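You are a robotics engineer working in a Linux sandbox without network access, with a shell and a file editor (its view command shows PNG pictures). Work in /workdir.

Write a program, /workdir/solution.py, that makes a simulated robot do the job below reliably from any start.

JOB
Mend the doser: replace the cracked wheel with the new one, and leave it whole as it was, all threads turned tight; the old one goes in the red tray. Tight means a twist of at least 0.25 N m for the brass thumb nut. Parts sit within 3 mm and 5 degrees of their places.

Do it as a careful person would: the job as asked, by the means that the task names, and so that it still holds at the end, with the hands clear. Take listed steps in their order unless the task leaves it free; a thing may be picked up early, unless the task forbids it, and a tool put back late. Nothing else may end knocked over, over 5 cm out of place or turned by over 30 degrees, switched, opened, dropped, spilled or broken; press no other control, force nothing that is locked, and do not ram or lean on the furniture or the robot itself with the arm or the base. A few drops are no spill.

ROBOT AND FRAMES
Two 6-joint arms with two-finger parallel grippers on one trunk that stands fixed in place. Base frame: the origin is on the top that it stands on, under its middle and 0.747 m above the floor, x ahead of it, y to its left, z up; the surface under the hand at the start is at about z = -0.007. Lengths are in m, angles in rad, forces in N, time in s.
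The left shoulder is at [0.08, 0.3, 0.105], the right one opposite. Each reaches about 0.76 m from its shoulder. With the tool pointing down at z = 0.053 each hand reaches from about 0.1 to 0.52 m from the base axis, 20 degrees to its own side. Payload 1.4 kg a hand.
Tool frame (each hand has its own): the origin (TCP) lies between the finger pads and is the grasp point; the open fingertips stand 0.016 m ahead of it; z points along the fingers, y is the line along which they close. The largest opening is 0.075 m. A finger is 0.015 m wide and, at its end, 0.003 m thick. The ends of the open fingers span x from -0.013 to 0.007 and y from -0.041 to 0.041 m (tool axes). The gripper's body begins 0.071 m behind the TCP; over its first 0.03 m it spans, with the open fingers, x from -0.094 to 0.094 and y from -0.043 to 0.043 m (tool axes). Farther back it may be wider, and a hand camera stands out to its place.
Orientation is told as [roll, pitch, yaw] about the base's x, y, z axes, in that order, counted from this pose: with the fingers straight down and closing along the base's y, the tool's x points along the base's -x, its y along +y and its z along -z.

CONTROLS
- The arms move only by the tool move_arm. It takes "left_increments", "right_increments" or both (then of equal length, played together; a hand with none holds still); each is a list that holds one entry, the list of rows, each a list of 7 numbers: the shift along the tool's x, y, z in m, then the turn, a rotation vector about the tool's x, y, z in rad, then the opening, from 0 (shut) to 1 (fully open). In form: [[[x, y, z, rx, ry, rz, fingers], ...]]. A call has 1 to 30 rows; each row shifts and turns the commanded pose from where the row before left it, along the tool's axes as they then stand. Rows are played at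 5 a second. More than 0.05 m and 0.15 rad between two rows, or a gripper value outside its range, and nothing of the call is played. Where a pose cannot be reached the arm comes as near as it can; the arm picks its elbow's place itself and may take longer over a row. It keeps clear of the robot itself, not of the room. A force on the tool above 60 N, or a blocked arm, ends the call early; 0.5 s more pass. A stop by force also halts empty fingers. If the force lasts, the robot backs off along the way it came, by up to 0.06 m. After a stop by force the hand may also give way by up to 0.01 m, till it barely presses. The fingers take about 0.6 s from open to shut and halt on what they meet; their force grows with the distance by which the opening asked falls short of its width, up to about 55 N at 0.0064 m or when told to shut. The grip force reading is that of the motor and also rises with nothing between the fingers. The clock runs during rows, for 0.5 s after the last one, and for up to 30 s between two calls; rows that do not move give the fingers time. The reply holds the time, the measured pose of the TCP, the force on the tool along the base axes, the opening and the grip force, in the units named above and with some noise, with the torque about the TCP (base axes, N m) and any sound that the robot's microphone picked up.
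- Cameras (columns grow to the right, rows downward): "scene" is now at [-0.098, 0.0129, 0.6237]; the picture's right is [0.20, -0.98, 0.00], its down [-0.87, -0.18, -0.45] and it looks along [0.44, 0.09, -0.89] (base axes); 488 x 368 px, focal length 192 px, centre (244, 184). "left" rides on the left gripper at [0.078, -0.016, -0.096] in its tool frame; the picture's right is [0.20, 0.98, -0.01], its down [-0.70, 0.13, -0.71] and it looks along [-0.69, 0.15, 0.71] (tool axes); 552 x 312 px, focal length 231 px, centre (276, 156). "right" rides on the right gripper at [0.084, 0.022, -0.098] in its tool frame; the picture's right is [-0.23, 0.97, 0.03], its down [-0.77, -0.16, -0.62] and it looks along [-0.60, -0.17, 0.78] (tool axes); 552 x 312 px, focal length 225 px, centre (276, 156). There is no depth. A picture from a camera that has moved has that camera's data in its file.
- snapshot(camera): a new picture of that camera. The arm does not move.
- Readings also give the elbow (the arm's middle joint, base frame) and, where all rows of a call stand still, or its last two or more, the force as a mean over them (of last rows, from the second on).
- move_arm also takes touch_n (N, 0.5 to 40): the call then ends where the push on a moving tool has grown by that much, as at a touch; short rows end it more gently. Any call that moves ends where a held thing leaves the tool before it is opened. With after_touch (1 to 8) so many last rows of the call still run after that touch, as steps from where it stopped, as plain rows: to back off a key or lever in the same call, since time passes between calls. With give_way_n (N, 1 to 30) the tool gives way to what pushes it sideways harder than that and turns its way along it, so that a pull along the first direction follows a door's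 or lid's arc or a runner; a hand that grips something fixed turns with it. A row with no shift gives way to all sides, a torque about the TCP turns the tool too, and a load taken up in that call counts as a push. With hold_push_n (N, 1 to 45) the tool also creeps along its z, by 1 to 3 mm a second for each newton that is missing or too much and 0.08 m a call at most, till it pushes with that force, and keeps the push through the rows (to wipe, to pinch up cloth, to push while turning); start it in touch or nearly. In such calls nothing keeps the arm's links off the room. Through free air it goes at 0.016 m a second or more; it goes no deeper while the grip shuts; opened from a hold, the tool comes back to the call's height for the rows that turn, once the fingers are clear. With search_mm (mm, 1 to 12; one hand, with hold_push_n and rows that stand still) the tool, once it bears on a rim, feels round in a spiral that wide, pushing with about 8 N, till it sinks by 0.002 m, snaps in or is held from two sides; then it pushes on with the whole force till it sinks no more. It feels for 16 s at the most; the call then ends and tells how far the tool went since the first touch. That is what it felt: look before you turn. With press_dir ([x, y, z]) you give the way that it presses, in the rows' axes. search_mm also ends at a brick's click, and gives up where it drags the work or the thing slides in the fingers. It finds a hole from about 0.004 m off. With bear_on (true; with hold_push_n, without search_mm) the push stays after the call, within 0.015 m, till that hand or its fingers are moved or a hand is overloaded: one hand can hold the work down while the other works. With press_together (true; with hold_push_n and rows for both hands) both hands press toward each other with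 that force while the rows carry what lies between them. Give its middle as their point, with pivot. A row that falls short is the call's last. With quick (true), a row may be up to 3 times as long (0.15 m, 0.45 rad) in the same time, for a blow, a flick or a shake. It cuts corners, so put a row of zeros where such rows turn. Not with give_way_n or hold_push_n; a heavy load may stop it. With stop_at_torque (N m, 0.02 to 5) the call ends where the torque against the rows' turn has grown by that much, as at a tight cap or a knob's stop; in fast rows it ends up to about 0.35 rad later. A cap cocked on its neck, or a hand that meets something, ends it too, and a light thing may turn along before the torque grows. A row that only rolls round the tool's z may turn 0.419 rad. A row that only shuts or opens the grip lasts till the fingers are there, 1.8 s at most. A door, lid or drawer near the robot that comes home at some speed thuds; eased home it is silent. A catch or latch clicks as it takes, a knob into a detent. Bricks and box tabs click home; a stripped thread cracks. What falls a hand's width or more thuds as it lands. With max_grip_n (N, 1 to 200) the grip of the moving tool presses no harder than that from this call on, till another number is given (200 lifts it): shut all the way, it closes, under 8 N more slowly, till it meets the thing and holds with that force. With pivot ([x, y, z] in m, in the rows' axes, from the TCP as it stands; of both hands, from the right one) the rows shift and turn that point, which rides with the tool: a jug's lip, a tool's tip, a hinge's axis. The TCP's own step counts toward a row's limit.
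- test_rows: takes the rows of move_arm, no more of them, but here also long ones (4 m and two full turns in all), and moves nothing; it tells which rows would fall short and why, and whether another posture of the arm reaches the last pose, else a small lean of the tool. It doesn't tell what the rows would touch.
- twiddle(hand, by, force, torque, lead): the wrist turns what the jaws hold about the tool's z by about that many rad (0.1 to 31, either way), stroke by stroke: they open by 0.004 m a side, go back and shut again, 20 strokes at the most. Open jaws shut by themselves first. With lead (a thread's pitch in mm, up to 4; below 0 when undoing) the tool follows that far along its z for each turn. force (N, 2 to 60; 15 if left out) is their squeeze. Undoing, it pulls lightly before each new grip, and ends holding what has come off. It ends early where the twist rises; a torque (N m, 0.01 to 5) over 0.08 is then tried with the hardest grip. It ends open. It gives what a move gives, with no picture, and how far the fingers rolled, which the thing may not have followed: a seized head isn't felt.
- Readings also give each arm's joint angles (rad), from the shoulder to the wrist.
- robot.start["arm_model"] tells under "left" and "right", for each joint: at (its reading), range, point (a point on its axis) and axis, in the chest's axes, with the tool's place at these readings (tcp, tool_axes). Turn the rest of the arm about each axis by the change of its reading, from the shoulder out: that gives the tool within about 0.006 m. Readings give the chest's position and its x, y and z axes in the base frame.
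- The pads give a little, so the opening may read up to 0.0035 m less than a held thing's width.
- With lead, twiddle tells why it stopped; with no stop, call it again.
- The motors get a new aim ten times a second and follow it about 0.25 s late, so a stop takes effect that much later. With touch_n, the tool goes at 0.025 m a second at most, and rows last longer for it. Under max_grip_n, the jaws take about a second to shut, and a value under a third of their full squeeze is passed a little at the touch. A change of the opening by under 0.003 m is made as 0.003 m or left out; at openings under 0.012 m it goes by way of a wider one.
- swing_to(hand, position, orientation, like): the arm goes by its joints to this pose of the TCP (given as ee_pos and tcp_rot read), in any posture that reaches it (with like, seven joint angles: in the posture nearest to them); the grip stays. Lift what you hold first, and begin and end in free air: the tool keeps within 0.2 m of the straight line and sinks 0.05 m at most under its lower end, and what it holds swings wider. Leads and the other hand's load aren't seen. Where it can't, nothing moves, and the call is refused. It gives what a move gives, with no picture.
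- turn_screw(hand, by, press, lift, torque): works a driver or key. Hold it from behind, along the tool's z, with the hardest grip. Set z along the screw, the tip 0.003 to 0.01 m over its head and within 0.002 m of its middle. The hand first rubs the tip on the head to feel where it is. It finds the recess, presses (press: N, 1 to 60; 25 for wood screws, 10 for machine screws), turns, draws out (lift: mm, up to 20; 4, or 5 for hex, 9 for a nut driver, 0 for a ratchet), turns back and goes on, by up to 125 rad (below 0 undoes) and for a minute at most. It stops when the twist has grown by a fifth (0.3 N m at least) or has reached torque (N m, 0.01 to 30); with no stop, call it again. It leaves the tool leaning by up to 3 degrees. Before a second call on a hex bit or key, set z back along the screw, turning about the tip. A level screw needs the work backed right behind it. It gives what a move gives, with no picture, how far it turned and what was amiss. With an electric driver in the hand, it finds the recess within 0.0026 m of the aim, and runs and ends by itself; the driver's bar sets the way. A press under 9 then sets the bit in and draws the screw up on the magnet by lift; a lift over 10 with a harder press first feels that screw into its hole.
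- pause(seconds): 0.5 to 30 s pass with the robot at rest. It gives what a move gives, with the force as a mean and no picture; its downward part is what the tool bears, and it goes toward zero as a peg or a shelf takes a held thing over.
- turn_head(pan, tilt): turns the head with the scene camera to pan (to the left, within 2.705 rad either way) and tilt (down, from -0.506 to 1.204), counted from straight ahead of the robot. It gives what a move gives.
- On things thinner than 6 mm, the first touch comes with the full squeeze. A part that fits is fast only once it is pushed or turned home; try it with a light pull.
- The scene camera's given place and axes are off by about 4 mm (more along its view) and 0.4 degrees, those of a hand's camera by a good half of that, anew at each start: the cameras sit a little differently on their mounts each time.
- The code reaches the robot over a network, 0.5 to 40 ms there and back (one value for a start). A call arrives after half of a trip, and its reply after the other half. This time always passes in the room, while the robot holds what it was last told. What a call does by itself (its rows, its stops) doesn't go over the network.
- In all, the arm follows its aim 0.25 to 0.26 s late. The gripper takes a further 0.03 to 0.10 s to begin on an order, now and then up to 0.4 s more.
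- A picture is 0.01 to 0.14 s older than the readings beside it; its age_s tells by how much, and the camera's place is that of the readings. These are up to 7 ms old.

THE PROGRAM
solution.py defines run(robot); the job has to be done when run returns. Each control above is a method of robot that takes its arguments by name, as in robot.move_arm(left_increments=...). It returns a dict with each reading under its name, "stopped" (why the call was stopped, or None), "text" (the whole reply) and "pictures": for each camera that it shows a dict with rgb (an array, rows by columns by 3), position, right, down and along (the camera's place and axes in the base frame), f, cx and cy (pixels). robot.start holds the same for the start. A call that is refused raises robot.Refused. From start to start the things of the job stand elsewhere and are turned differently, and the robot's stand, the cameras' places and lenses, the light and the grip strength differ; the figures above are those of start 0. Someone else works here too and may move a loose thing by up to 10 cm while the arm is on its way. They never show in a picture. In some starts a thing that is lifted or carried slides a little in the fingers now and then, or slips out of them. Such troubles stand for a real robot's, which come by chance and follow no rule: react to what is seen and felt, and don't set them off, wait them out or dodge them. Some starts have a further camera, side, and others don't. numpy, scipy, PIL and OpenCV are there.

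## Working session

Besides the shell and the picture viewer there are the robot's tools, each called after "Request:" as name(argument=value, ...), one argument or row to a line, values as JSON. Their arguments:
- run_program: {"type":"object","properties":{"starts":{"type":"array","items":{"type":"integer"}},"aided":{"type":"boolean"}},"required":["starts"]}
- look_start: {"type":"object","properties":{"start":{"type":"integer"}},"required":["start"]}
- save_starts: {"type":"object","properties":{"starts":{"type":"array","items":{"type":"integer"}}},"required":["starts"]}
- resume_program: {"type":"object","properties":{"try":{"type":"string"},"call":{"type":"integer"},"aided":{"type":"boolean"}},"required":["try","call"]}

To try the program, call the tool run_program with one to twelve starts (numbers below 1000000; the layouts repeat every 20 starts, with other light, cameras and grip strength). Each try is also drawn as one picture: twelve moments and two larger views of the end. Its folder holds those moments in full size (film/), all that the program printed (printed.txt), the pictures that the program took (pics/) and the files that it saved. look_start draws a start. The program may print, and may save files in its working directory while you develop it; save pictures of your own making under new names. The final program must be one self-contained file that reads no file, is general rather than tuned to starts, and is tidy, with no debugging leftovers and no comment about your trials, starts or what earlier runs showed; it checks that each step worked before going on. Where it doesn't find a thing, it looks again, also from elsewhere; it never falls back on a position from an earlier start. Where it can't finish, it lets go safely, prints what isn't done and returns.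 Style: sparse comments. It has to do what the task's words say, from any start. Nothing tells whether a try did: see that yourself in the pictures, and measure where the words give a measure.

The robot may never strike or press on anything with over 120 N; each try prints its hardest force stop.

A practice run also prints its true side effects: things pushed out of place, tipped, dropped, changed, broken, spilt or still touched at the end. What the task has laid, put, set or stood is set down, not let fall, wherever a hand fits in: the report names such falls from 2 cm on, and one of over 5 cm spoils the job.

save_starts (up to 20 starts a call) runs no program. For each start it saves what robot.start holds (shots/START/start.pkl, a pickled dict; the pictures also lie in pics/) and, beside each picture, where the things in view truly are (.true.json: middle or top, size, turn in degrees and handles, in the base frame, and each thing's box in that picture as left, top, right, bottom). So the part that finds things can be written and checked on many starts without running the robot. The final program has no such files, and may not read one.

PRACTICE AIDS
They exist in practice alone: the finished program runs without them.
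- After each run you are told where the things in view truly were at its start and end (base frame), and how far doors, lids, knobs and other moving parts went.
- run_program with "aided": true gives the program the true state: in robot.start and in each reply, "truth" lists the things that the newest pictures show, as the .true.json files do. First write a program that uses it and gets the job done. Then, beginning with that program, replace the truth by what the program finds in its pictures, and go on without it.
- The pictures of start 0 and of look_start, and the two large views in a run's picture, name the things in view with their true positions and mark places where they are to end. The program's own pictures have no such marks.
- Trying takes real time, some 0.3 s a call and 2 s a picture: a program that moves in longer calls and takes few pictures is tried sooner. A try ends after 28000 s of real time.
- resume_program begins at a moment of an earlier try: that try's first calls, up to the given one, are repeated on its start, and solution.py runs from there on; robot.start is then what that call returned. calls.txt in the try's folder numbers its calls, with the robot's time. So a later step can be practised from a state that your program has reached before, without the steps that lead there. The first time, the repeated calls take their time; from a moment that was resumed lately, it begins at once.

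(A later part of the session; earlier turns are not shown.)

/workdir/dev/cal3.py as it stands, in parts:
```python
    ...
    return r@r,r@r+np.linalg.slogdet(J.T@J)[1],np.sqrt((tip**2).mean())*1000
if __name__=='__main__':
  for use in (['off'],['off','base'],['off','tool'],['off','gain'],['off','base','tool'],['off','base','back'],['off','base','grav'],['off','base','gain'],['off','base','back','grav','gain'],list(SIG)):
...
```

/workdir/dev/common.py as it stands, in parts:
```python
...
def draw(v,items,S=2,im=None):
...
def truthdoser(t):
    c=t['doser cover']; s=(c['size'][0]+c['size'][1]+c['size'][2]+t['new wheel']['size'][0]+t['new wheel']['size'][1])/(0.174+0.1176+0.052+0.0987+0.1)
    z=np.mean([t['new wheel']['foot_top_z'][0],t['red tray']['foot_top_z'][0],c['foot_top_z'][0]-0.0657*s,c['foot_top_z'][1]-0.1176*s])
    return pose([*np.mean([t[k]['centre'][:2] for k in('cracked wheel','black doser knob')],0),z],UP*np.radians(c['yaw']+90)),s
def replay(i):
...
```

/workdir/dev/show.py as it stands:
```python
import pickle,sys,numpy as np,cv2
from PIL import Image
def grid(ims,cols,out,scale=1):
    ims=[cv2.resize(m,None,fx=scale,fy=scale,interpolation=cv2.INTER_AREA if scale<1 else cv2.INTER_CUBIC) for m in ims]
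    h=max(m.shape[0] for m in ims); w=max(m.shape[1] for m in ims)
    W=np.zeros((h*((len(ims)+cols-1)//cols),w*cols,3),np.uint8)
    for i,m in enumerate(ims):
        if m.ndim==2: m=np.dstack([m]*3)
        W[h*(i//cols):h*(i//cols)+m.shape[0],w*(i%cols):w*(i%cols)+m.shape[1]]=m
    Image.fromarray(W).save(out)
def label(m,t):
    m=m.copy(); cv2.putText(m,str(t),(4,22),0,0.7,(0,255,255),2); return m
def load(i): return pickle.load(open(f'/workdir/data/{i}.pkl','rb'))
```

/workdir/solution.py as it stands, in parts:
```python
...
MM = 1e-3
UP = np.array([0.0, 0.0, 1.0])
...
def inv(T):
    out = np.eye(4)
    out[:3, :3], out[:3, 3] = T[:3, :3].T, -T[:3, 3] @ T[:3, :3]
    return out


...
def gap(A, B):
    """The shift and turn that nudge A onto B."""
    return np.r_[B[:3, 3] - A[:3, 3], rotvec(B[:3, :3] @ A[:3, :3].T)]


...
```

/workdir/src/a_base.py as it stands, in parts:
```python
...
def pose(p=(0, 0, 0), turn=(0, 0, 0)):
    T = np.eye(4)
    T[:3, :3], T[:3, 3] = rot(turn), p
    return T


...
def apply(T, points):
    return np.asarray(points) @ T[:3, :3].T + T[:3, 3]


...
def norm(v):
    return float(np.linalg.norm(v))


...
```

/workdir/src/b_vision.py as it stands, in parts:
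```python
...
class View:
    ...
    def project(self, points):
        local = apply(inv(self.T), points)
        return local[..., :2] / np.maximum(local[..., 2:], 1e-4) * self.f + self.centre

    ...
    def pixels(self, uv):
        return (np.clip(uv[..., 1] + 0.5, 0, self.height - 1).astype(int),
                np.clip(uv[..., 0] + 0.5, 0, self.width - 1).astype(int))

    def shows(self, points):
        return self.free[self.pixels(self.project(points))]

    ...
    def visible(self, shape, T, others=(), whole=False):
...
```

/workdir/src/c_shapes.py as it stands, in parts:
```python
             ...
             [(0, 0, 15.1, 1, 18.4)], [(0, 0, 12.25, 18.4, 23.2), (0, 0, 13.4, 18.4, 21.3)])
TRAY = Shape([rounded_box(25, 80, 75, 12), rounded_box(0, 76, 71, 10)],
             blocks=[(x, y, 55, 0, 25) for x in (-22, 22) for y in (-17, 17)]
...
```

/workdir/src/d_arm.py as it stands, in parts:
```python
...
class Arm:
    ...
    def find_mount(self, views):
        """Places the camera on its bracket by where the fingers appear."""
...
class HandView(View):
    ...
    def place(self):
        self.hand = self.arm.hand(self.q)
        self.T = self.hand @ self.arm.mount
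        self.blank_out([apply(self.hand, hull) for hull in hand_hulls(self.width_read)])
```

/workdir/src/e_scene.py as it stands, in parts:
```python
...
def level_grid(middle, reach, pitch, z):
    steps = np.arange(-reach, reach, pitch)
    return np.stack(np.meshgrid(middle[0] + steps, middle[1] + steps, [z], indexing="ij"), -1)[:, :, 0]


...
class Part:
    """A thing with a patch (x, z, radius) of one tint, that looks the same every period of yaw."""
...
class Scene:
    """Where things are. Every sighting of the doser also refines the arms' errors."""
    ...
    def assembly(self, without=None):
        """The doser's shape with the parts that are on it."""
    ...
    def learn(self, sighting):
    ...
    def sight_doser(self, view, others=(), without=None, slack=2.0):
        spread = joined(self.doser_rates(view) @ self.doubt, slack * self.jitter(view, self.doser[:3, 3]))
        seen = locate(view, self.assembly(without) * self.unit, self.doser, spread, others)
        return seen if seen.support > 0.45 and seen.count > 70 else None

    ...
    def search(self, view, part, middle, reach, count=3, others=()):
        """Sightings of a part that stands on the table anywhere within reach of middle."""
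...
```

View /workdir/runs/009_start11/film.png

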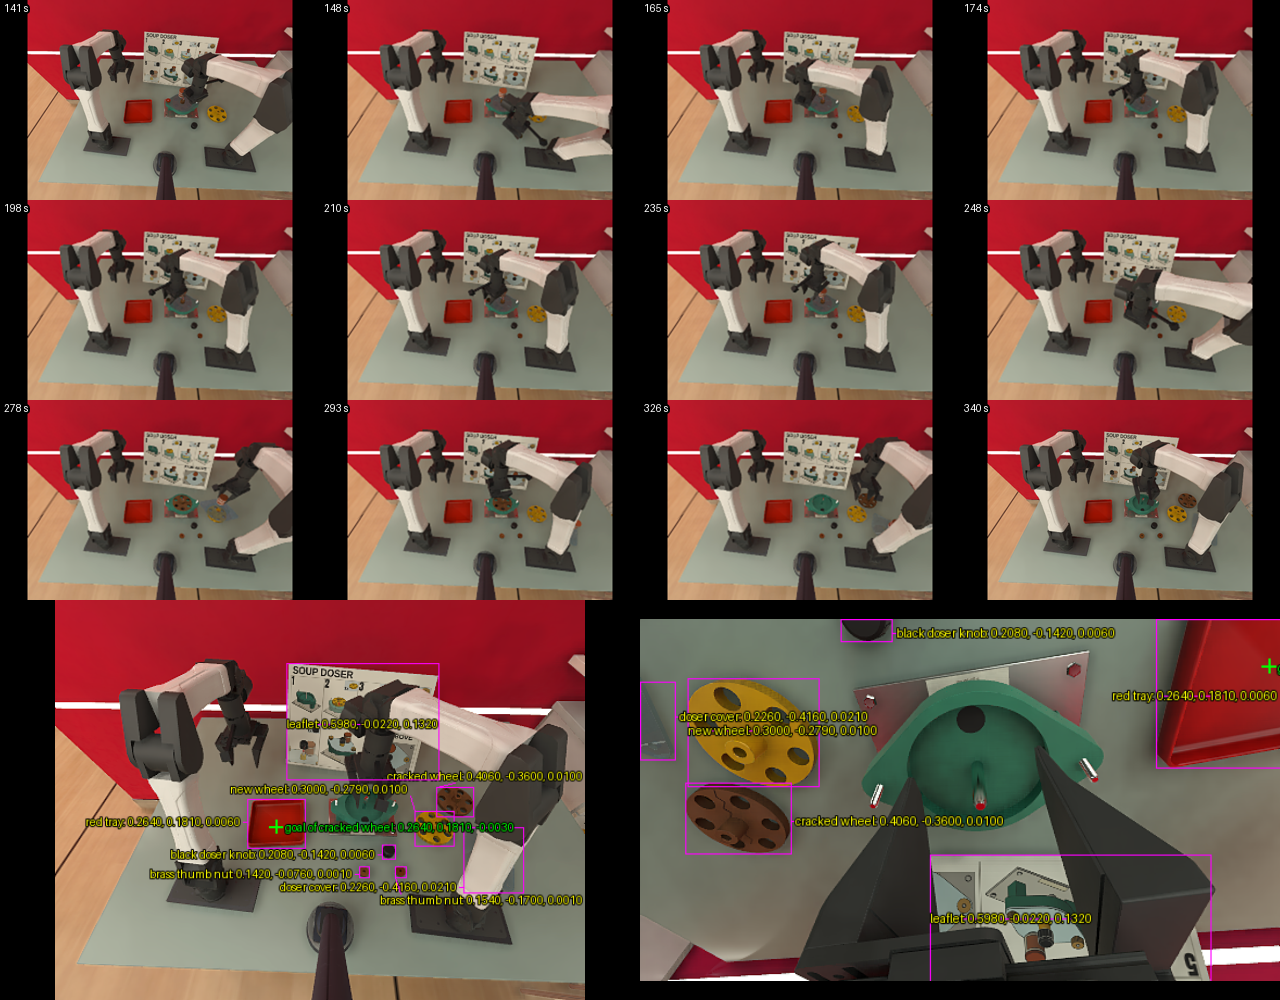

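View /workdir/start0/pics/000_scene.png

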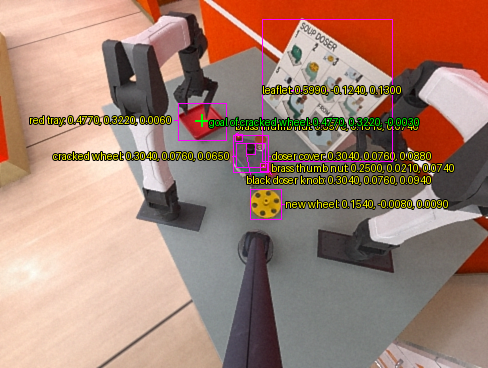

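```bash
cd /workdir/dev && export OMP_NUM_THREADS=1 OPENBLAS_NUM_THREADS=1 && cat > t5.py <<'EOF'
from common import *
np.set_printoptions(precision=1)
def setup(i,verbose=False):
    d,arms,views=replay(i); D,s=truthdoser(d['things'])
    for a in arms.values(): a.find_mount([v for v in views if v.arm is a and v.tag in('start','survey')])
    sc=Scene(list(arms.values())); P=Part('doser',sc.assembly(),'orange',(HOPPER_X,117.6,19),2*np.pi); out=[]
    for v in views: v.place()
    for k,v in enumerate(views[:10]):
        f=[f for f in sc.search(v,P,(0.3,0),0.4) if f.support>0.52 and f.score>120]
        if f: sc.learn(f[0]); first=k; break
    for k,v in enumerate(views):
        if k==first: continue
        v.place(); t=time.time(); f=sc.sight_doser(v)
        if f:
            miss=gap(sc.doser,f.T); sc.learn(f); e=gap(D,sc.doser)
            out.append('%d%s:%.2f/%d'%(k,v.arm.side[0],f.support,f.count))
            if verbose: print(k,v.arm.side,v.tag,'sup %.2f n %d sur %.1f'%(f.support,f.count,f.surprise),'miss',miss*1e3,'err',e*1e3,'scale %.3f/%.3f'%(sc.unit*1e3,s),'%.2fs'%(time.time()-t))
        else: out.append('%d%s:-'%(k,v.arm.side[0]))
    e=gap(D,sc.doser)
    print(i,'first',first,'err',e[[0,1,2,5]]*1e3,'scale %.3f/%.3f'%(sc.unit*1e3,s),*out,flush=True)
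    for v in views: v.place()
    return d,arms,views,sc
if __name__=='__main__':
    for i in map(int,sys.argv[1:]): 
        r=setup(i,len(sys.argv)<4)
EOF
python t5.py 0 11
```

```text
3 right survey sup 0.66 n 339 sur 0.8 miss [ -6.6  -7.6  -1.4   4.4  15.6 -35.4] err [ 0.9  0.5 -0.8  0.   0.  -3.1] scale 1.038/1.033 0.26s
4 left survey sup 0.71 n 75 sur 0.7 miss [ 0.4 -1.   0.3 -2.7 -1.4  2. ] err [ 0.5  0.5 -0.7  0.   0.  -1.4] scale 1.038/1.033 0.14s
10 left doser sup 0.67 n 375 sur 1.5 miss [-2.9  1.8  0.4 -4.1  3.4  0.7] err [-0.3  1.3  0.8  0.   0.  -4.9] scale 1.032/1.033 0.19s
11 left doser sup 0.69 n 560 sur 1.8 miss [-1.5 -2.2 -0.5 -7.4  3.6 -4. ] err [-0.3  2.2  0.9  0.   0.  -6.8] scale 1.033/1.033 0.20s
12 left doser sup 0.74 n 337 sur 1.1 miss [-0.3 -1.  -0.4 -1.6  1.3 -2.6] err [-0.6  2.1  1.1  0.   0.  -8.6] scale 1.032/1.033 0.17s
13 left doser sup 0.79 n 501 sur 2.1 miss [ 1.   1.6  0.4 -0.4  2.7  3.6] err [-0.2  1.9  0.6  0.   0.  -7.3] scale 1.033/1.033 0.18s
14 left doser sup 0.77 n 606 sur 1.3 miss [-1.5  0.  -0.4  1.2  6.3  0. ] err [-0.   2.3  0.5  0.   0.  -7. ] scale 1.034/1.033 0.16s
15 left doser sup 0.68 n 558 sur 0.9 miss [-0.7  0.6 -0.2  1.3  3.7 -0.1] err [ 0.   2.3  0.9  0.   0.  -7. ] scale 1.033/1.033 0.19s
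16 left doser sup 0.68 n 258 sur 1.7 miss [1.1 1.3 0.1 1.5 1.9 2.7] err [ 0.2  1.9  0.9  0.   0.  -7.4] scale 1.032/1.033 0.19s
17 left doser sup 0.68 n 417 sur 1.6 miss [-1.  -0.6  0.6  1.2 -1.1 -2.1] err [-0.2  1.8  1.2  0.   0.  -7.4] scale 1.031/1.033 0.20s
21 left wheel sup 0.69 n 133 sur 1.3 miss [-0.9 -1.1 -0.4 -4.6  3.4  0.5] err [-0.9  2.1  0.9  0.   0.  -6.7] scale 1.032/1.033 0.18s
22 left wheel sup 0.77 n 176 sur 1.1 miss [-0.7 -0.5 -0.2  0.9  3.4  1.7] err [-1.   2.3  0.6  0.   0.  -6.1] scale 1.033/1.033 0.16s
0 first 2 err [-1.   2.3  0.6 -6.1] scale 1.033/1.033 0l:- 1r:- 3r:0.66/339 4l:0.71/75 5r:- 6l:- 7r:- 8l:- 9r:- 10l:0.67/375 11l:0.69/560 12l:0.74/337 13l:0.79/501 14l:0.77/606 15l:0.68/558 16l:0.68/258 17l:0.68/417 18l:- 19l:- 20l:- 21l:0.69/133 22l:0.77/176
3 right survey sup 0.76 n 598 sur 0.8 miss [-13.9  -3.8  -2.2   7.7  17.4 -33.8] err [ 1.6 -0.9  3.2  0.   0.  -0.7] scale 1.076/1.077 0.27s
4 left survey sup 0.64 n 159 sur 0.6 miss [ 0.7 -0.7  0.6 -3.5 -0.3 -0.5] err [ 1.8 -1.   3.   0.   0.  -0.4] scale 1.077/1.077 0.14s
5 right survey sup 0.75 n 133 sur 0.8 miss [-0.   0.2 -1.2 -2.5  1.3  0.4] err [ 2.  -0.9  3.   0.   0.   0.2] scale 1.077/1.077 0.15s
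10 right doser sup 0.71 n 412 sur 1.0 miss [ 0.2  1.6 -0.3  5.9  2.9 -4. ] err [ 1.9 -1.4  2.4  0.   0.  -2.8] scale 1.079/1.077 0.19s
11 right doser sup 0.79 n 406 sur 1.5 miss [-2.1  0.6  0.  -0.1  5.9 -0.1] err [ 1.8 -1.6  2.7  0.   0.  -1.7] scale 1.078/1.077 0.19s
12 right doser sup 0.75 n 474 sur 0.9 miss [ 1.4  0.1 -0.3  1.4 -2.6 -0.1] err [ 1.6 -1.3  3.   0.   0.  -3.9] scale 1.078/1.077 0.19s
13 right doser sup 0.77 n 459 sur 0.4 miss [ 0.1  0.1  0.2 -0.7  0.4  0.1] err [ 1.6 -1.2  3.1  0.   0.  -3.8] scale 1.078/1.077 0.15s
14 right doser sup 0.76 n 511 sur 0.7 miss [-0.7  0.1 -0.  -1.1  0.9  2.3] err [ 1.6 -1.2  3.3  0.   0.  -3.9] scale 1.078/1.077 0.15s
15 right doser sup 0.71 n 230 sur 0.9 miss [-0.1  0.7 -0.3  0.2  1.   2.5] err [ 1.6 -1.3  3.2  0.   0.  -3.9] scale 1.078/1.077 0.15s
16 right doser sup 0.72 n 560 sur 0.5 miss [ 0.4  0.1 -0.4 -0.5 -0.7 -1. ] err [ 1.6 -1.3  2.9  0.   0.  -3.8] scale 1.079/1.077 0.16s
17 right doser sup 0.70 n 395 sur 0.7 miss [ 0.6 -0.5  0.  -1.2 -2.6 -1.6] err [ 1.7 -1.3  2.9  0.   0.  -3.7] scale 1.079/1.077 0.16s
18 right wheel sup 0.70 n 223 sur 0.5 miss [-0.4  0.1 -0.1 -0.1  2.9 -0.6] err [ 1.6 -1.2  3.1  0.   0.  -3.9] scale 1.078/1.077 0.16s
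19 right wheel sup 0.80 n 153 sur 1.0 miss [ 0.5 -0.4  0.  -0.2  3.6 -2.7] err [ 1.6 -1.4  2.6  0.   0.  -3.9] scale 1.079/1.077 0.16s
21 right wheel sup 0.72 n 193 sur 0.8 miss [ 0.   0.5 -0.2 -1.2  3.1 -0.7] err [ 1.3 -1.2  2.7  0.   0.  -3.9] scale 1.078/1.077 0.18s
11 first 2 err [ 1.3 -1.2  2.7 -3.9] scale 1.078/1.077 0l:- 1r:- 3r:0.76/598 4l:0.64/159 5r:0.75/133 6l:- 7r:- 8l:- 9r:- 10r:0.71/412 11r:0.79/406 12r:0.75/474 13r:0.77/459 14r:0.76/511 15r:0.71/230 16r:0.72/560 17r:0.70/395 18r:0.70/223 19r:0.80/153 20r:- 21r:0.72/193 22r:-
```

```bash
cd /workdir/dev && export OMP_NUM_THREADS=1 OPENBLAS_NUM_THREADS=1 && (python t5.py 0 1 2 3 4 5 6 7 8 9 > /tmp/a.txt & python t5.py 10 11 12 13 14 15 16 17 18 19 > /tmp/b.txt; wait); cat /tmp/a.txt /tmp/b.txt | sed -E 's/ [0-9]+[lr]:-//g' | cut -c1-260
```

```text
0 first 2 err [-1.   2.3  0.6 -6.1] scale 1.033/1.033 3r:0.66/339 4l:0.71/75 10l:0.67/375 11l:0.69/560 12l:0.74/337 13l:0.79/501 14l:0.77/606 15l:0.68/558 16l:0.68/258 17l:0.68/417 21l:0.69/133 22l:0.77/176
1 first 2 err [-0.6 -0.6 -0.4  3.4] scale 1.000/1.001 3r:0.69/488 4l:0.53/78 5r:0.69/165 10r:0.66/409 11r:0.71/380 12r:0.73/466 13r:0.75/486 14r:0.70/495 15r:0.70/268 16r:0.69/532 17r:0.59/417 18r:0.67/556 19r:0.68/477 20r:0.68/317
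2 first 0 err [2.4 5.  2.1 2.9] scale 1.033/1.034 2l:0.69/596 4l:0.71/501 6l:0.75/428 8l:0.68/145 10l:0.57/387 11l:0.67/523 12l:0.68/296 13l:0.71/436 14l:0.73/568 15l:0.71/484 16l:0.71/370 17l:0.69/414 18l:0.71/547 19l:0.65/397 20l:0.71/297
3 first 2 err [-0.4 -0.2 -2.1  6.7] scale 1.055/1.053 0l:0.59/96 4l:0.56/623 6l:0.69/107 8l:0.65/334 10l:0.56/443 11l:0.65/589 12l:0.71/469 13l:0.66/610 14l:0.66/562 15l:0.64/541 16l:0.55/380 17l:0.64/534 22l:0.63/489
4 first 2 err [-0.1 -2.5  0.1 -3. ] scale 1.002/1.001 3r:0.72/98 4l:0.73/332 6l:0.82/81 10l:0.69/370 11l:0.70/511 12l:0.71/270 13l:0.79/443 14l:0.77/607 15l:0.72/521 16l:0.73/312 17l:0.75/418
5 first 3 err [  2.    0.2  -0.4 -17.5] scale 1.021/1.022 1r:0.78/175 5r:0.81/373 7r:0.74/420 9r:0.70/504 10r:0.79/443 11r:0.73/558 12r:0.78/182 13r:0.77/380 14r:0.76/521 15r:0.71/343 16r:0.79/480 17r:0.76/499 22r:0.62/396
6 first 2 err [ 3.8 -0.8  0.6  5.8] scale 1.060/1.057 0l:0.69/298 3r:0.72/426 4l:0.72/326 6l:0.77/314 10l:0.71/504 11l:0.70/532 12l:0.73/327 13l:0.76/498 14l:0.76/620 15l:0.73/520 16l:0.76/405 17l:0.72/466 22l:0.74/113
7 first 2 err [ 1.6  3.6 -0.3 -0.3] scale 1.046/1.046 0l:0.74/129 3r:0.65/210 4l:0.81/368 6l:0.81/160 10l:0.73/375 11l:0.73/514 12l:0.75/293 13l:0.78/465 14l:0.77/614 15l:0.72/538 16l:0.72/325 17l:0.72/418 22l:0.80/123
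8 first 0 err [-1.2 -0.4  0.2 -7.9] scale 0.999/1.001 2l:0.70/467 3r:0.62/617 4l:0.73/581 6l:0.74/505 8l:0.73/157 10l:0.68/469 11l:0.69/539 12l:0.72/266 13l:0.71/447 14l:0.74/554 15l:0.74/501 16l:0.75/454 17l:0.70/456 22l:0.71/375
9 first 2 err [ -0.5  -3.6  -0.7 -10.9] scale 1.052/1.049 3r:0.67/665 4l:0.68/133 5r:0.73/116 10r:0.66/360 11r:0.72/361 12r:0.75/396 13r:0.74/448 14r:0.69/492 15r:0.70/256 16r:0.68/513 17r:0.67/406 18r:0.72/223 19r:0.69/167 20r:0.70/130 21r:0.61/322
10 first 2 err [1.3 4.  1.3 7.1] scale 1.078/1.079 1r:0.74/72 3r:0.68/664 5r:0.76/130 7r:0.79/119 10r:0.67/478 11r:0.71/488 12r:0.71/544 13r:0.75/589 14r:0.73/502 15r:0.62/356 16r:0.66/545 17r:0.62/489 18r:0.67/667 19r:0.62/552 20r:0.68/282
11 first 2 err [ 1.3 -1.2  2.7 -3.9] scale 1.078/1.077 3r:0.76/598 4l:0.64/159 5r:0.75/133 10r:0.71/412 11r:0.79/406 12r:0.75/474 13r:0.77/459 14r:0.76/511 15r:0.71/230 16r:0.72/560 17r:0.70/395 18r:0.70/223 19r:0.80/153 21r:0.72/193
12 first 2 err [ 3.4  0.9 -0.4  6.9] scale 1.030/1.029 0l:0.64/270 3r:0.65/337 4l:0.60/336 6l:0.66/350 10l:0.63/384 11l:0.60/533 12l:0.67/221 13l:0.66/398 14l:0.65/566 15l:0.70/449 16l:0.65/331 17l:0.64/383
13 first 2 err [ 3.6 -1.5  0.5 -7.2] scale 1.027/1.023 0l:0.72/160 3r:0.66/327 4l:0.70/419 6l:0.74/212 10l:0.69/464 11l:0.71/507 12l:0.72/337 13l:0.73/512 14l:0.72/632 15l:0.67/515 16l:0.74/226 17l:0.66/380 22l:0.71/239
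14 first 2 err [ -0.3  -5.5  -1.7 -14.4] scale 1.072/1.071 3r:0.66/216 4l:0.67/330 10l:0.67/435 11l:0.68/491 12l:0.73/306 13l:0.74/486 14l:0.71/616 15l:0.67/498 16l:0.70/291 17l:0.67/391 22l:0.71/334
15 first 2 err [ 0.6  2.7 -2.2  3.9] scale 1.003/1.003 0l:0.81/79 3r:0.63/422 4l:0.66/195 10l:0.65/516 11l:0.70/532 12l:0.77/386 13l:0.77/603 14l:0.75/617 15l:0.72/613 16l:0.71/346 17l:0.71/485 22l:0.74/202
16 first 0 err [ -2.2  -2.2  -0.2 -10.3] scale 1.022/1.022 2l:0.75/636 4l:0.70/433 6l:0.76/428 8l:0.88/130 10l:0.67/419 11l:0.70/527 12l:0.71/333 13l:0.76/521 14l:0.77/613 15l:0.73/545 16l:0.74/335 17l:0.68/422 22l:0.77/85
17 first 2 err [ 2.8 -1.6 -1.2  5.7] scale 1.059/1.053 3r:0.68/644 5r:0.68/310 10r:0.69/450 11r:0.73/445 12r:0.72/447 13r:0.76/476 14r:0.70/548 15r:0.73/210 16r:0.68/585 17r:0.57/402 18r:0.72/588 19r:0.64/521 20r:0.62/344
18 first 3 err [ 1.1 -0.7  0.9  1.1] scale 1.054/1.055 2l:0.63/216 4l:0.63/84 5r:0.53/220 10r:0.60/407 11r:0.68/410 12r:0.69/433 13r:0.76/457 14r:0.70/502 15r:0.65/247 16r:0.64/540 17r:0.56/376 18r:0.66/686 19r:0.66/703 20r:0.63/651
19 first 2 err [-1.7 -0.6  1.1 -6.7] scale 1.060/1.062 1r:0.69/161 3r:0.65/669 4l:0.65/84 5r:0.63/110 7r:0.73/185 10r:0.68/502 11r:0.69/437 12r:0.67/572 13r:0.71/612 14r:0.70/511 15r:0.66/373 16r:0.65/568 17r:0.62/522 18r:0.62/538 19r:0.66/364 20r:0.70/227
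```

```bash
cd /workdir/dev && export OMP_NUM_THREADS=1 OPENBLAS_NUM_THREADS=1 && cat > mkcache.py <<'EOF'
from t5 import *
for i in map(int,sys.argv[1:]):
    d,arms,views,sc=setup(i)
    pickle.dump(dict(mounts={k:a.mount for k,a in arms.items()},errors={k:a.errors for k,a in arms.items()},doser=sc.doser,unit=sc.unit,doubt=sc.doubt),open(f'/workdir/data/c{i}.pkl','wb'))
EOF
cat >> common.py <<'EOF'
def cached(i):
    d,arms,views=replay(i); c=pickle.load(open(f'/workdir/data/c{i}.pkl','rb')); sc=Scene(list(arms.values()))
    for k,a in arms.items(): a.mount,a.errors=c['mounts'][k],c['errors'][k]
    sc.doser,sc.unit,sc.doubt=c['doser'],c['unit'],c['doubt']; sc.table=sc.doser[2,3]
    for v in views: v.place()
    return d,arms,views,sc
EOF
(python mkcache.py 0 1 2 3 4 5 6 7 8 9 > /tmp/a.txt & python mkcache.py 10 11 12 13 14 15 16 17 18 19 > /tmp/b.txt; wait)
cat > t6.py <<'EOF'
from common import *
ims=[]
for i in (0,2,3,5,7,10):
    d,arms,views,sc=cached(i); t=d['things']['red tray']; print(i,t['centre'],t['size'],t['yaw'],t['foot_top_z'])
    T=pose([*t['centre'][:2],sc.table],UP*np.radians(t['yaw']))
    best=sorted(views,key=lambda v:-len(v.visible(TRAY*MM,T)[0])/norm(v.T[:3,3]-T[:3,3])**0.5)[0]
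    im=draw(best,[(best.visible(TRAY*MM,T)[0],(0,255,0))],S=3); c=best.project(T[:3,3])*3
    x,y=int(np.clip(c[0]-300,0,im.shape[1]-600)),int(np.clip(c[1]-250,0,im.shape[0]-500)); ims.append(im[y:y+500,x:x+600])
grid(ims,3,'/workdir/pics/a.png')
EOF
python t6.py
```

```text
0 [0.477, 0.322, 0.006] [0.16, 0.15, 0.025] -132.0 [-0.007, 0.018]
2 [0.482, 0.469, 0.008] [0.16, 0.15, 0.025] -133.0 [-0.004, 0.021]
3 [0.232, 0.502, 0.003] [0.16, 0.15, 0.025] -96.0 [-0.009, 0.016]
5 [0.569, -0.465, 0.01] [0.16, 0.15, 0.025] 137.0 [-0.002, 0.023]
7 [0.474, 0.396, 0.006] [0.16, 0.15, 0.025] -147.0 [-0.006, 0.019]
10 [0.268, 0.157, 0.004] [0.16, 0.15, 0.025] -96.0 [-0.008, 0.017]
```

View /workdir/pics/a.png

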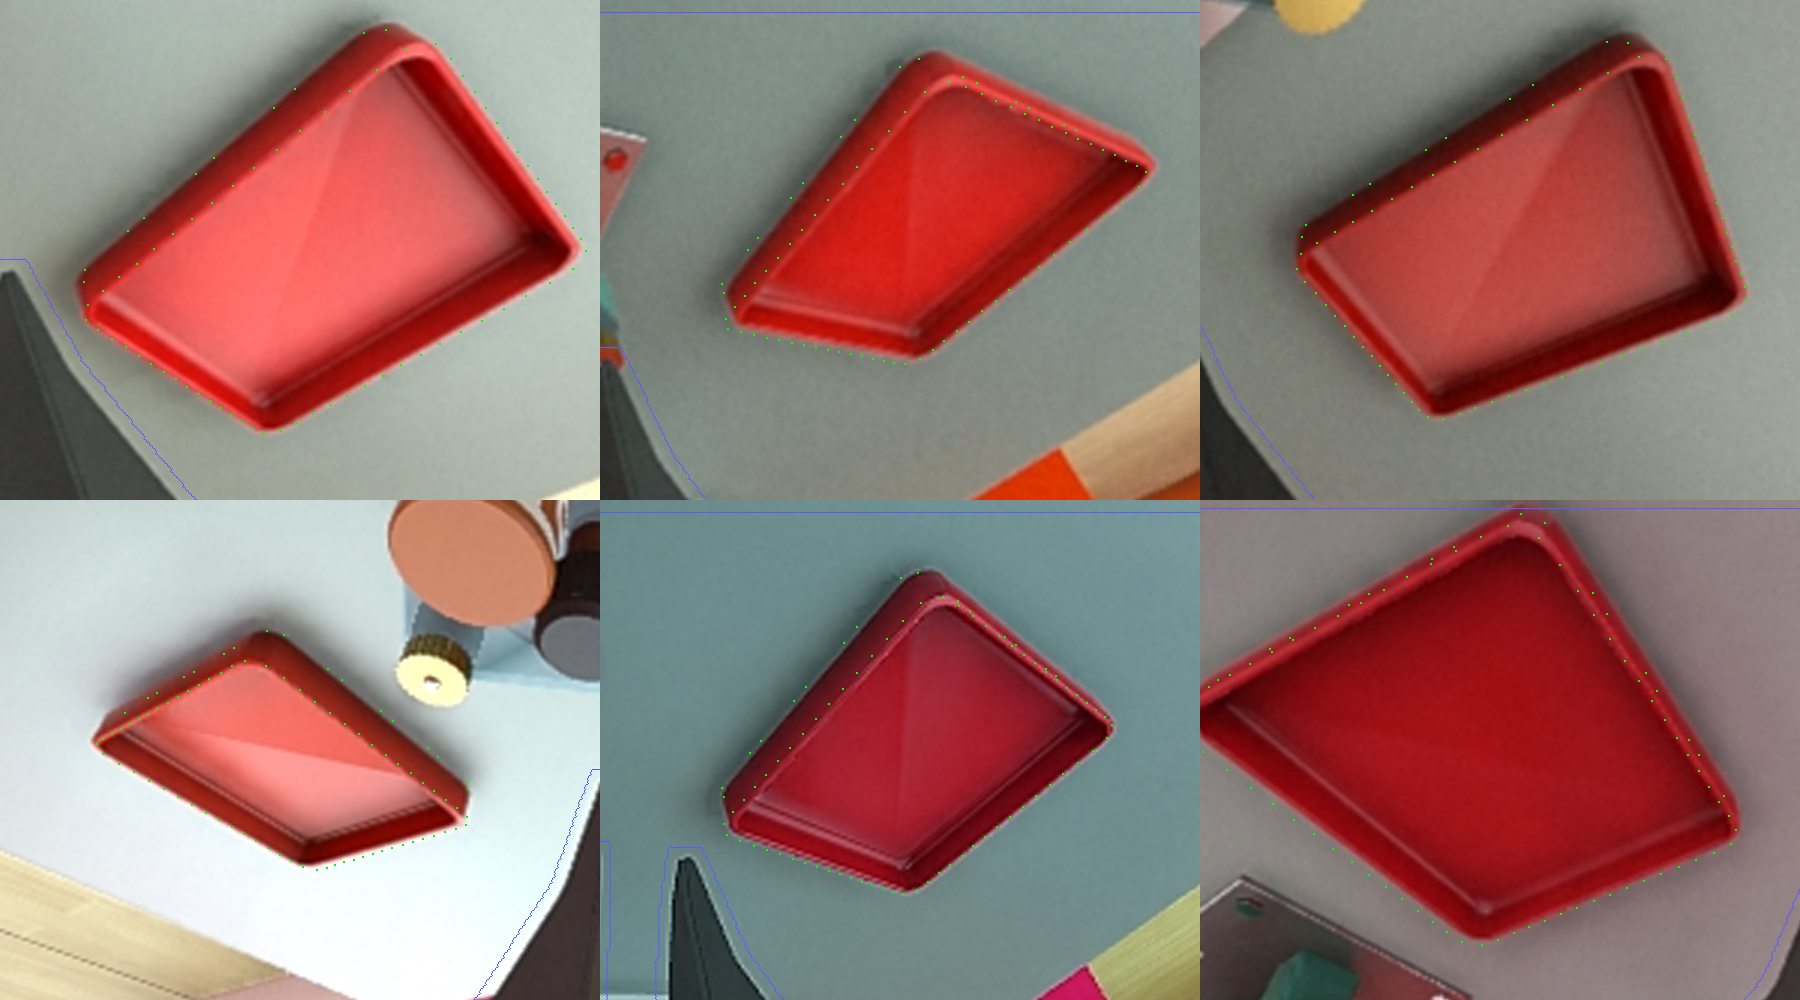

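```bash
cd /workdir/dev && export OMP_NUM_THREADS=1 OPENBLAS_NUM_THREADS=1 && sed -i 's/rounded_box(25, 80, 75, 12), rounded_box(0, 76, 71, 10)/rounded_box(24, 79.7, 74.7, 12), rounded_box(0.5, 77, 72, 10)/' ../src/c_shapes.py && cat > t7.py <<'EOF'
from common import *
for i in map(int,sys.argv[2:]):
    d,arms,views,sc=cached(i); P=getattr(sc,sys.argv[1]); t=d['things'][P.name]; out=[]; t0=time.time()
    T=pose([*t['centre'][:2],sc.table],UP*np.radians(t['yaw']))
    others=[(sc.assembly()*sc.unit,sc.doser)]
    for k,v in enumerate(views):
        for f in sc.search(v,P,(0.3,0),0.7,others=others):
            e=norm(f.T[:2,3]-T[:2,3]); ok=e<0.04
            if ok or f.score>8: out.append('%d:%s%.2f/%d(%d)'%(k,'' if ok else 'BAD',f.support,f.count,e*1e3))
    print(i,'%.0fs'%(time.time()-t0),*out,flush=True)
EOF
(python t7.py tray 0 1 2 3 4 5 6 7 8 9 > /tmp/a.txt & python t7.py tray 10 11 12 13 14 15 16 17 18 19 > /tmp/b.txt; wait); cat /tmp/a.txt /tmp/b.txt
```

```text
0 3s 0:0.76/76(2) 2:0.87/82(1) 3:0.81/52(7) 6:0.85/83(2) 8:0.48/53(9) 10:0.88/65(4) 11:0.75/86(2) 12:0.81/85(1) 14:0.86/28(8) 16:BAD0.56/65(1027) 22:0.79/51(3)
1 4s 2:0.92/38(0) 4:0.83/80(1) 6:BAD0.44/80(477) 6:BAD0.39/84(765) 12:0.84/38(2) 13:0.82/48(1) 14:0.59/50(37) 15:0.77/57(1) 16:0.78/39(1) 17:BAD0.55/43(53) 18:0.32/38(38)
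2 3s 0:0.74/61(5) 2:0.74/97(5) 5:BAD0.49/68(415) 6:0.52/52(18) 8:0.71/86(6) 12:0.72/66(4) 13:0.80/86(7) 14:0.77/72(5) 17:BAD0.45/70(1143) 17:BAD0.47/51(976) 20:BAD0.54/35(989)
3 2s 0:0.79/39(1) 6:0.79/85(0) 10:0.85/53(2) 11:0.86/83(3) 12:0.86/77(1) 13:0.88/36(6)
4 5s 0:0.56/84(5) 2:0.88/96(5) 2:BAD0.44/63(998) 3:0.71/56(5) 4:BAD0.50/52(600) 6:0.91/63(3) 6:BAD0.34/98(563) 8:0.77/68(2) 11:0.29/59(33) 12:0.69/65(1) 13:0.77/66(4) 13:BAD0.46/66(955) 15:BAD0.41/73(547) 16:BAD0.61/40(906) 22:0.74/52(13)
5 3s 2:0.84/94(12) 3:0.86/98(4) 6:BAD0.43/98(804) 7:0.87/44(5) 7:BAD0.36/100(415) 9:0.90/71(4) 12:0.82/64(4) 13:0.92/46(4) 15:0.84/71(2) 21:BAD0.40/72(417)
6 4s 0:0.89/69(4) 2:0.84/87(3) 3:0.77/51(8) 4:0.88/77(6) 6:0.89/80(5) 8:0.89/59(4) 12:0.83/70(6) 13:0.74/95(4) 14:0.84/84(5) 15:0.43/53(25) 16:BAD0.70/38(1254) 17:BAD0.47/77(1136) 18:BAD0.37/69(1083)
7 5s 0:0.89/74(3) 2:0.79/97(3) 2:BAD0.49/70(947) 3:0.90/58(9) 6:0.82/65(4) 8:0.91/77(4) 10:0.91/49(3) 11:0.91/53(3) 12:0.84/67(3) 13:0.86/84(5) 14:0.87/52(5) 16:BAD0.40/94(926) 22:0.84/53(5) 22:BAD0.43/80(576)
8 4s 0:0.85/54(2) 1:BAD0.52/65(796) 2:0.85/98(3) 2:BAD0.41/84(995) 3:0.81/61(3) 6:0.86/33(1) 8:0.83/86(3) 13:0.85/80(0) 14:0.83/61(1) 14:BAD0.49/63(1006) 14:BAD0.45/80(804) 15:0.80/32(2) 15:BAD0.41/98(874) 22:0.38/9(25)
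9 2s 2:0.88/42(3) 2:BAD0.46/82(1012) 4:0.77/81(4) 12:0.80/48(5) 13:0.81/63(1) 15:0.82/49(2)
10 2s 2:0.80/97(2) 3:0.57/45(35) 4:0.73/62(2) 12:0.90/73(3) 13:0.86/86(3) 14:0.46/64(35) 15:0.83/62(4) 15:BAD0.51/60(512) 16:0.82/38(7) 16:BAD0.37/94(489)
11 4s 2:0.85/64(1) 4:0.82/77(3) 12:0.82/52(3) 13:0.82/73(2) 14:BAD0.43/61(52) 15:0.86/64(1) 16:0.85/46(0) 17:0.77/50(3) 20:BAD0.42/62(646)
12 4s 0:0.84/53(4) 2:0.74/80(6) 2:BAD0.45/93(731) 3:0.89/61(14) 4:0.83/31(4) 6:0.77/54(4) 8:0.75/59(5) 12:0.77/60(4) 13:0.87/57(5) 13:BAD0.56/54(934) 15:BAD0.38/83(910)
13 5s 0:0.83/75(4) 2:0.87/98(5) 2:BAD0.42/69(983) 3:0.90/70(6) 6:0.85/67(5) 8:0.86/75(6) 10:0.39/55(35) 11:0.42/57(28) 12:0.87/61(6) 13:0.86/54(5) 16:BAD0.43/58(1077)
14 5s 0:0.86/76(7) 2:0.90/98(8) 2:BAD0.54/57(1043) 3:0.86/53(10) 3:BAD0.49/60(521) 5:BAD0.56/65(515) 6:0.74/67(6) 6:BAD0.41/97(601) 8:0.75/67(8) 10:0.79/38(8) 11:0.76/54(9) 12:0.75/61(24) 13:BAD0.36/89(1007) 15:BAD0.37/87(605) 16:BAD0.52/55(1032) 16:BAD0.64/42(1024) 17:BAD0.54/42(1059) 17:BAD0.39/81(1014) 18:BAD0.52/57(1063) 19:BAD0.56/42(1060) 21:BAD0.59/44(746)
15 5s 0:0.80/80(2) 2:0.80/88(2) 3:0.86/68(8) 4:0.89/84(2) 4:BAD0.36/93(565) 6:0.70/97(3) 8:0.48/51(15) 10:0.86/48(4) 11:0.44/61(33) 12:0.81/68(2) 13:0.83/82(3) 14:0.83/72(2) 16:BAD0.45/55(976) 17:BAD0.50/63(976) 21:BAD0.57/62(712)
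16 4s 0:0.83/69(2) 2:0.91/98(2) 6:0.88/47(1) 6:BAD0.42/98(553) 8:0.80/88(2) 12:0.42/59(38) 13:0.85/85(2) 14:0.78/78(4) 15:BAD0.38/80(1039) 17:BAD0.39/84(960) 21:BAD0.52/41(1144)
17 4s 2:0.86/65(2) 4:0.87/77(3) 7:BAD0.45/94(891) 7:BAD0.42/89(750) 8:0.80/35(2) 12:0.85/89(2) 13:0.88/88(2) 15:0.82/61(2) 16:0.84/65(0) 16:BAD0.49/65(476) 17:0.82/51(3) 18:0.80/38(5) 19:0.00/0(37)
18 4s 2:0.86/34(2) 3:BAD0.49/94(873) 4:0.87/72(2) 12:0.83/53(2) 13:0.79/78(2) 14:0.88/65(3) 15:0.82/57(0) 16:0.87/32(2) 17:BAD0.43/78(569) 18:0.91/38(3)
19 4s 2:0.87/65(0) 3:BAD0.40/87(851) 4:0.84/66(1) 12:0.84/66(1) 13:0.84/65(1) 14:0.90/75(1) 15:0.73/73(3) 16:0.51/32(31)
```

```bash
cd /workdir/dev && export OMP_NUM_THREADS=1 OPENBLAS_NUM_THREADS=1; (python t7.py new 0 1 2 3 4 5 6 7 8 9 > /tmp/a.txt & python t7.py new 10 11 12 13 14 15 16 17 18 19 > /tmp/b.txt; wait); cat /tmp/a.txt /tmp/b.txt
```

```text
0 4s 4:0.81/175(2) 5:0.71/209(2) 14:0.86/194(2) 15:0.86/199(2) 16:0.87/174(3) 17:0.39/75(17) 18:0.91/184(2) 19:0.89/196(2) 20:0.88/186(1) 21:0.90/186(1) 22:0.92/173(2)
1 2s 1:0.91/145(1) 3:0.86/212(1) 5:0.88/176(0) 7:0.89/212(0) 9:0.89/138(0) 10:0.86/84(3) 11:0.88/193(2) 18:0.90/190(1) 19:0.91/197(1) 20:0.92/188(1) 21:0.92/195(1) 22:0.90/187(1)
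2 1s 4:0.86/211(4) 8:0.87/86(4) 10:0.77/159(3) 17:0.82/211(3) 18:0.90/180(4) 19:0.88/201(3) 20:0.90/187(3)
3 2s 4:0.76/171(2) 5:0.82/206(14) 13:0.84/209(0) 14:0.83/208(2) 15:0.82/208(1) 16:0.79/212(0) 17:0.76/170(1) 18:0.79/206(0) 19:0.78/177(0) 20:0.81/169(0) 21:0.84/156(1) 22:0.92/185(1)
4 2s 4:0.86/209(1) 5:0.77/181(0) 16:0.87/209(1) 17:0.87/142(1) 18:0.92/181(2) 19:0.91/196(3) 20:0.88/183(3) 21:0.90/187(3) 22:0.92/161(3)
5 3s 2:0.85/203(10) 3:0.81/209(4) 4:0.80/65(12) 4:BAD0.49/68(52) 5:0.81/86(4) 13:0.83/109(4) 14:0.83/211(3) 15:0.87/209(3) 16:0.84/212(3) 17:0.85/209(4) 18:0.92/139(4) 19:0.89/182(4) 20:0.87/191(4) 21:0.85/177(5) 22:0.89/176(4)
6 2s 4:0.85/124(4) 5:0.84/213(4) 16:0.85/164(2) 18:0.90/163(5) 19:0.90/205(4) 20:0.85/197(4) 21:0.92/200(3) 22:0.89/186(4)
7 2s 4:0.92/208(3) 5:0.77/158(2) 16:0.92/187(4) 17:0.95/79(4) 18:0.93/192(4) 19:0.91/194(4) 20:0.93/188(3) 21:0.92/193(3) 22:0.89/174(3)
8 2s 4:0.73/156(1) 5:0.68/210(4) 16:0.83/97(1) 18:0.83/209(0) 19:0.88/192(1) 20:0.85/173(0) 21:0.91/171(0) 22:0.88/183(1)
9 2s 1:0.87/84(4) 3:0.85/203(4) 5:0.83/205(3) 7:0.87/145(3) 10:0.77/111(5) 11:0.80/190(5) 18:0.87/181(4) 19:0.87/187(3) 20:0.88/189(4) 21:0.90/177(5) 22:0.88/172(4)
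10 3s 5:0.85/211(3) 9:0.83/150(4) 10:0.84/209(3) 16:0.83/143(3) 17:0.84/197(3) 18:0.88/207(3) 19:0.84/202(4) 20:0.86/184(4)
11 3s 3:0.93/140(2) 5:0.89/204(2) 7:0.95/128(1) 9:0.92/147(1) 10:0.22/174(38) 11:0.91/212(0) 18:0.92/178(1) 19:0.93/185(1) 20:0.91/186(2) 21:0.91/180(1) 22:0.91/193(1)
12 2s 4:0.74/58(3) 5:0.81/211(3) 16:0.74/92(3) 18:0.85/152(4) 19:0.87/174(3) 20:0.85/173(2) 21:0.88/175(3) 22:0.82/179(2)
13 2s 3:0.84/98(3) 4:0.86/112(3) 5:0.76/175(5) 14:0.86/198(1) 15:0.89/105(2) 16:0.88/133(3) 17:0.85/142(2) 18:0.93/127(4) 19:0.94/137(3) 20:0.93/149(3) 21:0.94/163(3) 22:0.89/183(2)
14 3s 2:0.24/94(39) 3:0.81/83(3) 4:0.84/138(5) 5:0.79/209(5) 13:0.85/108(4) 14:0.89/211(4) 15:0.86/189(4) 16:0.87/192(4) 17:0.85/196(4) 18:0.89/124(5) 19:0.93/166(5) 20:0.90/180(5) 21:0.92/184(4) 22:0.92/184(5)
15 3s 3:0.80/90(3) 4:0.78/194(2) 5:0.70/208(2) 13:0.85/104(4) 14:0.84/210(3) 15:0.84/182(3) 16:0.85/153(4) 17:0.83/131(2) 18:0.87/207(3) 19:0.84/206(3) 20:0.90/197(3) 21:0.89/198(3) 22:0.88/187(3)
16 2s 2:0.92/149(2) 4:0.88/210(3) 4:BAD0.37/151(523) 14:0.91/172(3) 15:0.89/143(2) 16:0.91/161(2) 18:0.93/190(3) 19:0.90/205(3) 20:0.91/191(3) 21:0.94/192(3) 22:0.93/189(3)
17 3s 1:0.91/194(4) 3:0.85/209(5) 5:0.83/148(7) 7:0.88/209(7) 9:0.89/165(6) 10:0.83/164(5) 11:0.82/95(7) 13:0.91/60(7) 18:0.93/165(4) 19:0.90/189(4) 20:0.89/202(5) 21:0.92/199(4) 22:0.91/198(4)
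18 2s 7:0.81/211(3) 9:0.76/166(3) 11:0.84/208(3) 18:0.90/166(2) 19:0.89/176(2) 20:0.86/184(3) 21:0.89/180(3) 22:0.86/192(2)
19 2s 1:0.83/211(2) 3:0.82/207(1) 7:0.80/208(1) 9:0.76/186(1) 11:0.84/208(1) 18:0.85/207(2) 19:0.86/207(1) 20:0.87/196(2) 21:0.86/193(2) 22:0.82/199(1)
```

```bash
cd /workdir/dev && export OMP_NUM_THREADS=1 OPENBLAS_NUM_THREADS=1; cat > t8.py <<'EOF'
from common import *
def bare(view,grid,seeds):
    image=np.log(cv2.GaussianBlur(view.image,(0,0),1.3)+25)
    slope=np.sqrt(sum((d**2).sum(axis=2) for d in np.gradient(image,axis=(0,1))))
    smooth=(slope<0.012+1.5*np.median(slope[view.free]))&view.free
    labels=cv2.connectedComponents(cv2.erode(smooth.astype(np.uint8),np.ones((3,3))),connectivity=4)[1]
    return labels[view.pixels(view.project(grid))],image[view.pixels(view.project(grid))]
ims=[]
for i in map(int,sys.argv[1:]):
    d,arms,views,sc=cached(i); g=level_grid((0.25,0),0.8,0.005,sc.table)[80:250]
    views=[v for v in views if v.tag!='wheel']
    col=np.array([np.where(v.shows(g)[...,None],v.image[v.pixels(v.project(g))],np.nan) for v in views]); m=np.nan_to_num(np.nanmedian(col,0)).astype(np.uint8)
    loc=apply(inv(sc.doser),g)/sc.unit; dist=np.maximum(abs(loc[...,0]-5)-60,abs(loc[...,1])-92); ring=(dist>8)&(dist<35)
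    B=[bare(v,g,None) for v in views]
    tone=np.median(np.vstack([c[ring&(l>0)] for l,c in B]),0)
    yes=0; shown=0
    for v,(l,c) in zip(views,B):
        dc=c-tone; like=(np.ptp(dc,axis=-1)<0.12)&(abs(dc.mean(-1))<0.5)
        near=np.linalg.norm(g-v.T[:3,3],axis=-1)<0.6
        n=np.bincount(l[near].ravel(),minlength=l.max()+1); k=np.bincount(l[near&like].ravel(),minlength=l.max()+1); good=(k>0.6*n)&(n>600); good[0]=False
        yes=yes+(good[l]&near&like); shown=shown+(v.shows(g)&near)
    free=(yes>0)&(yes>=0.25*shown)
    cn=cv2.findContours(free.astype(np.uint8),cv2.RETR_LIST,cv2.CHAIN_APPROX_NONE)[0]; m=np.ascontiguousarray(m); cv2.drawContours(m,cn,-1,(0,255,0),1)
    ims.append(label(np.ascontiguousarray(m[::-1,::-1]),i))
grid(ims,4,'/workdir/pics/a.png',1.5)
EOF
python t8.py $(seq 0 19) 2>&1 | grep -v -i warn | tail -3; python - <<'EOF'
import sys; sys.path.insert(0,'/workdir/dev')
from common import *
d,arms,views,sc=cached(0); a=arms['left']; print(a.chain.low,a.chain.high,a.chain.at); print(a.chain.points*1000); print(a.chain.axes)
EOF
```

```text
  col=np.array([np.where(v.shows(g)[...,None],v.image[v.pixels(v.project(g))],np.nan) for v in views]); m=np.nan_to_num(np.nanmedian(col,0)).astype(np.uint8)
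[-2.58 -1.54  0.03 -1.54  0.03 -2.06] [3.02 2.06 3.05 1.54 3.11 2.06] [0.01 0.44 1.29 1.42 1.56 0.01]
[[ 60.  300.   64.1]
 [ 80.  299.8 105. ]
 [193.4 298.8 343.4]
 [445.  296.6 361.8]
 [483.2 296.3 287.1]
 [443.2 296.4 252.5]]
[[ 0.    0.   -1.  ]
 [ 0.01  1.    0.  ]
 [ 0.01  1.    0.  ]
 [ 0.01  1.    0.  ]
 [ 1.   -0.01 -0.02]
 [ 0.02  0.01  1.  ]]
```

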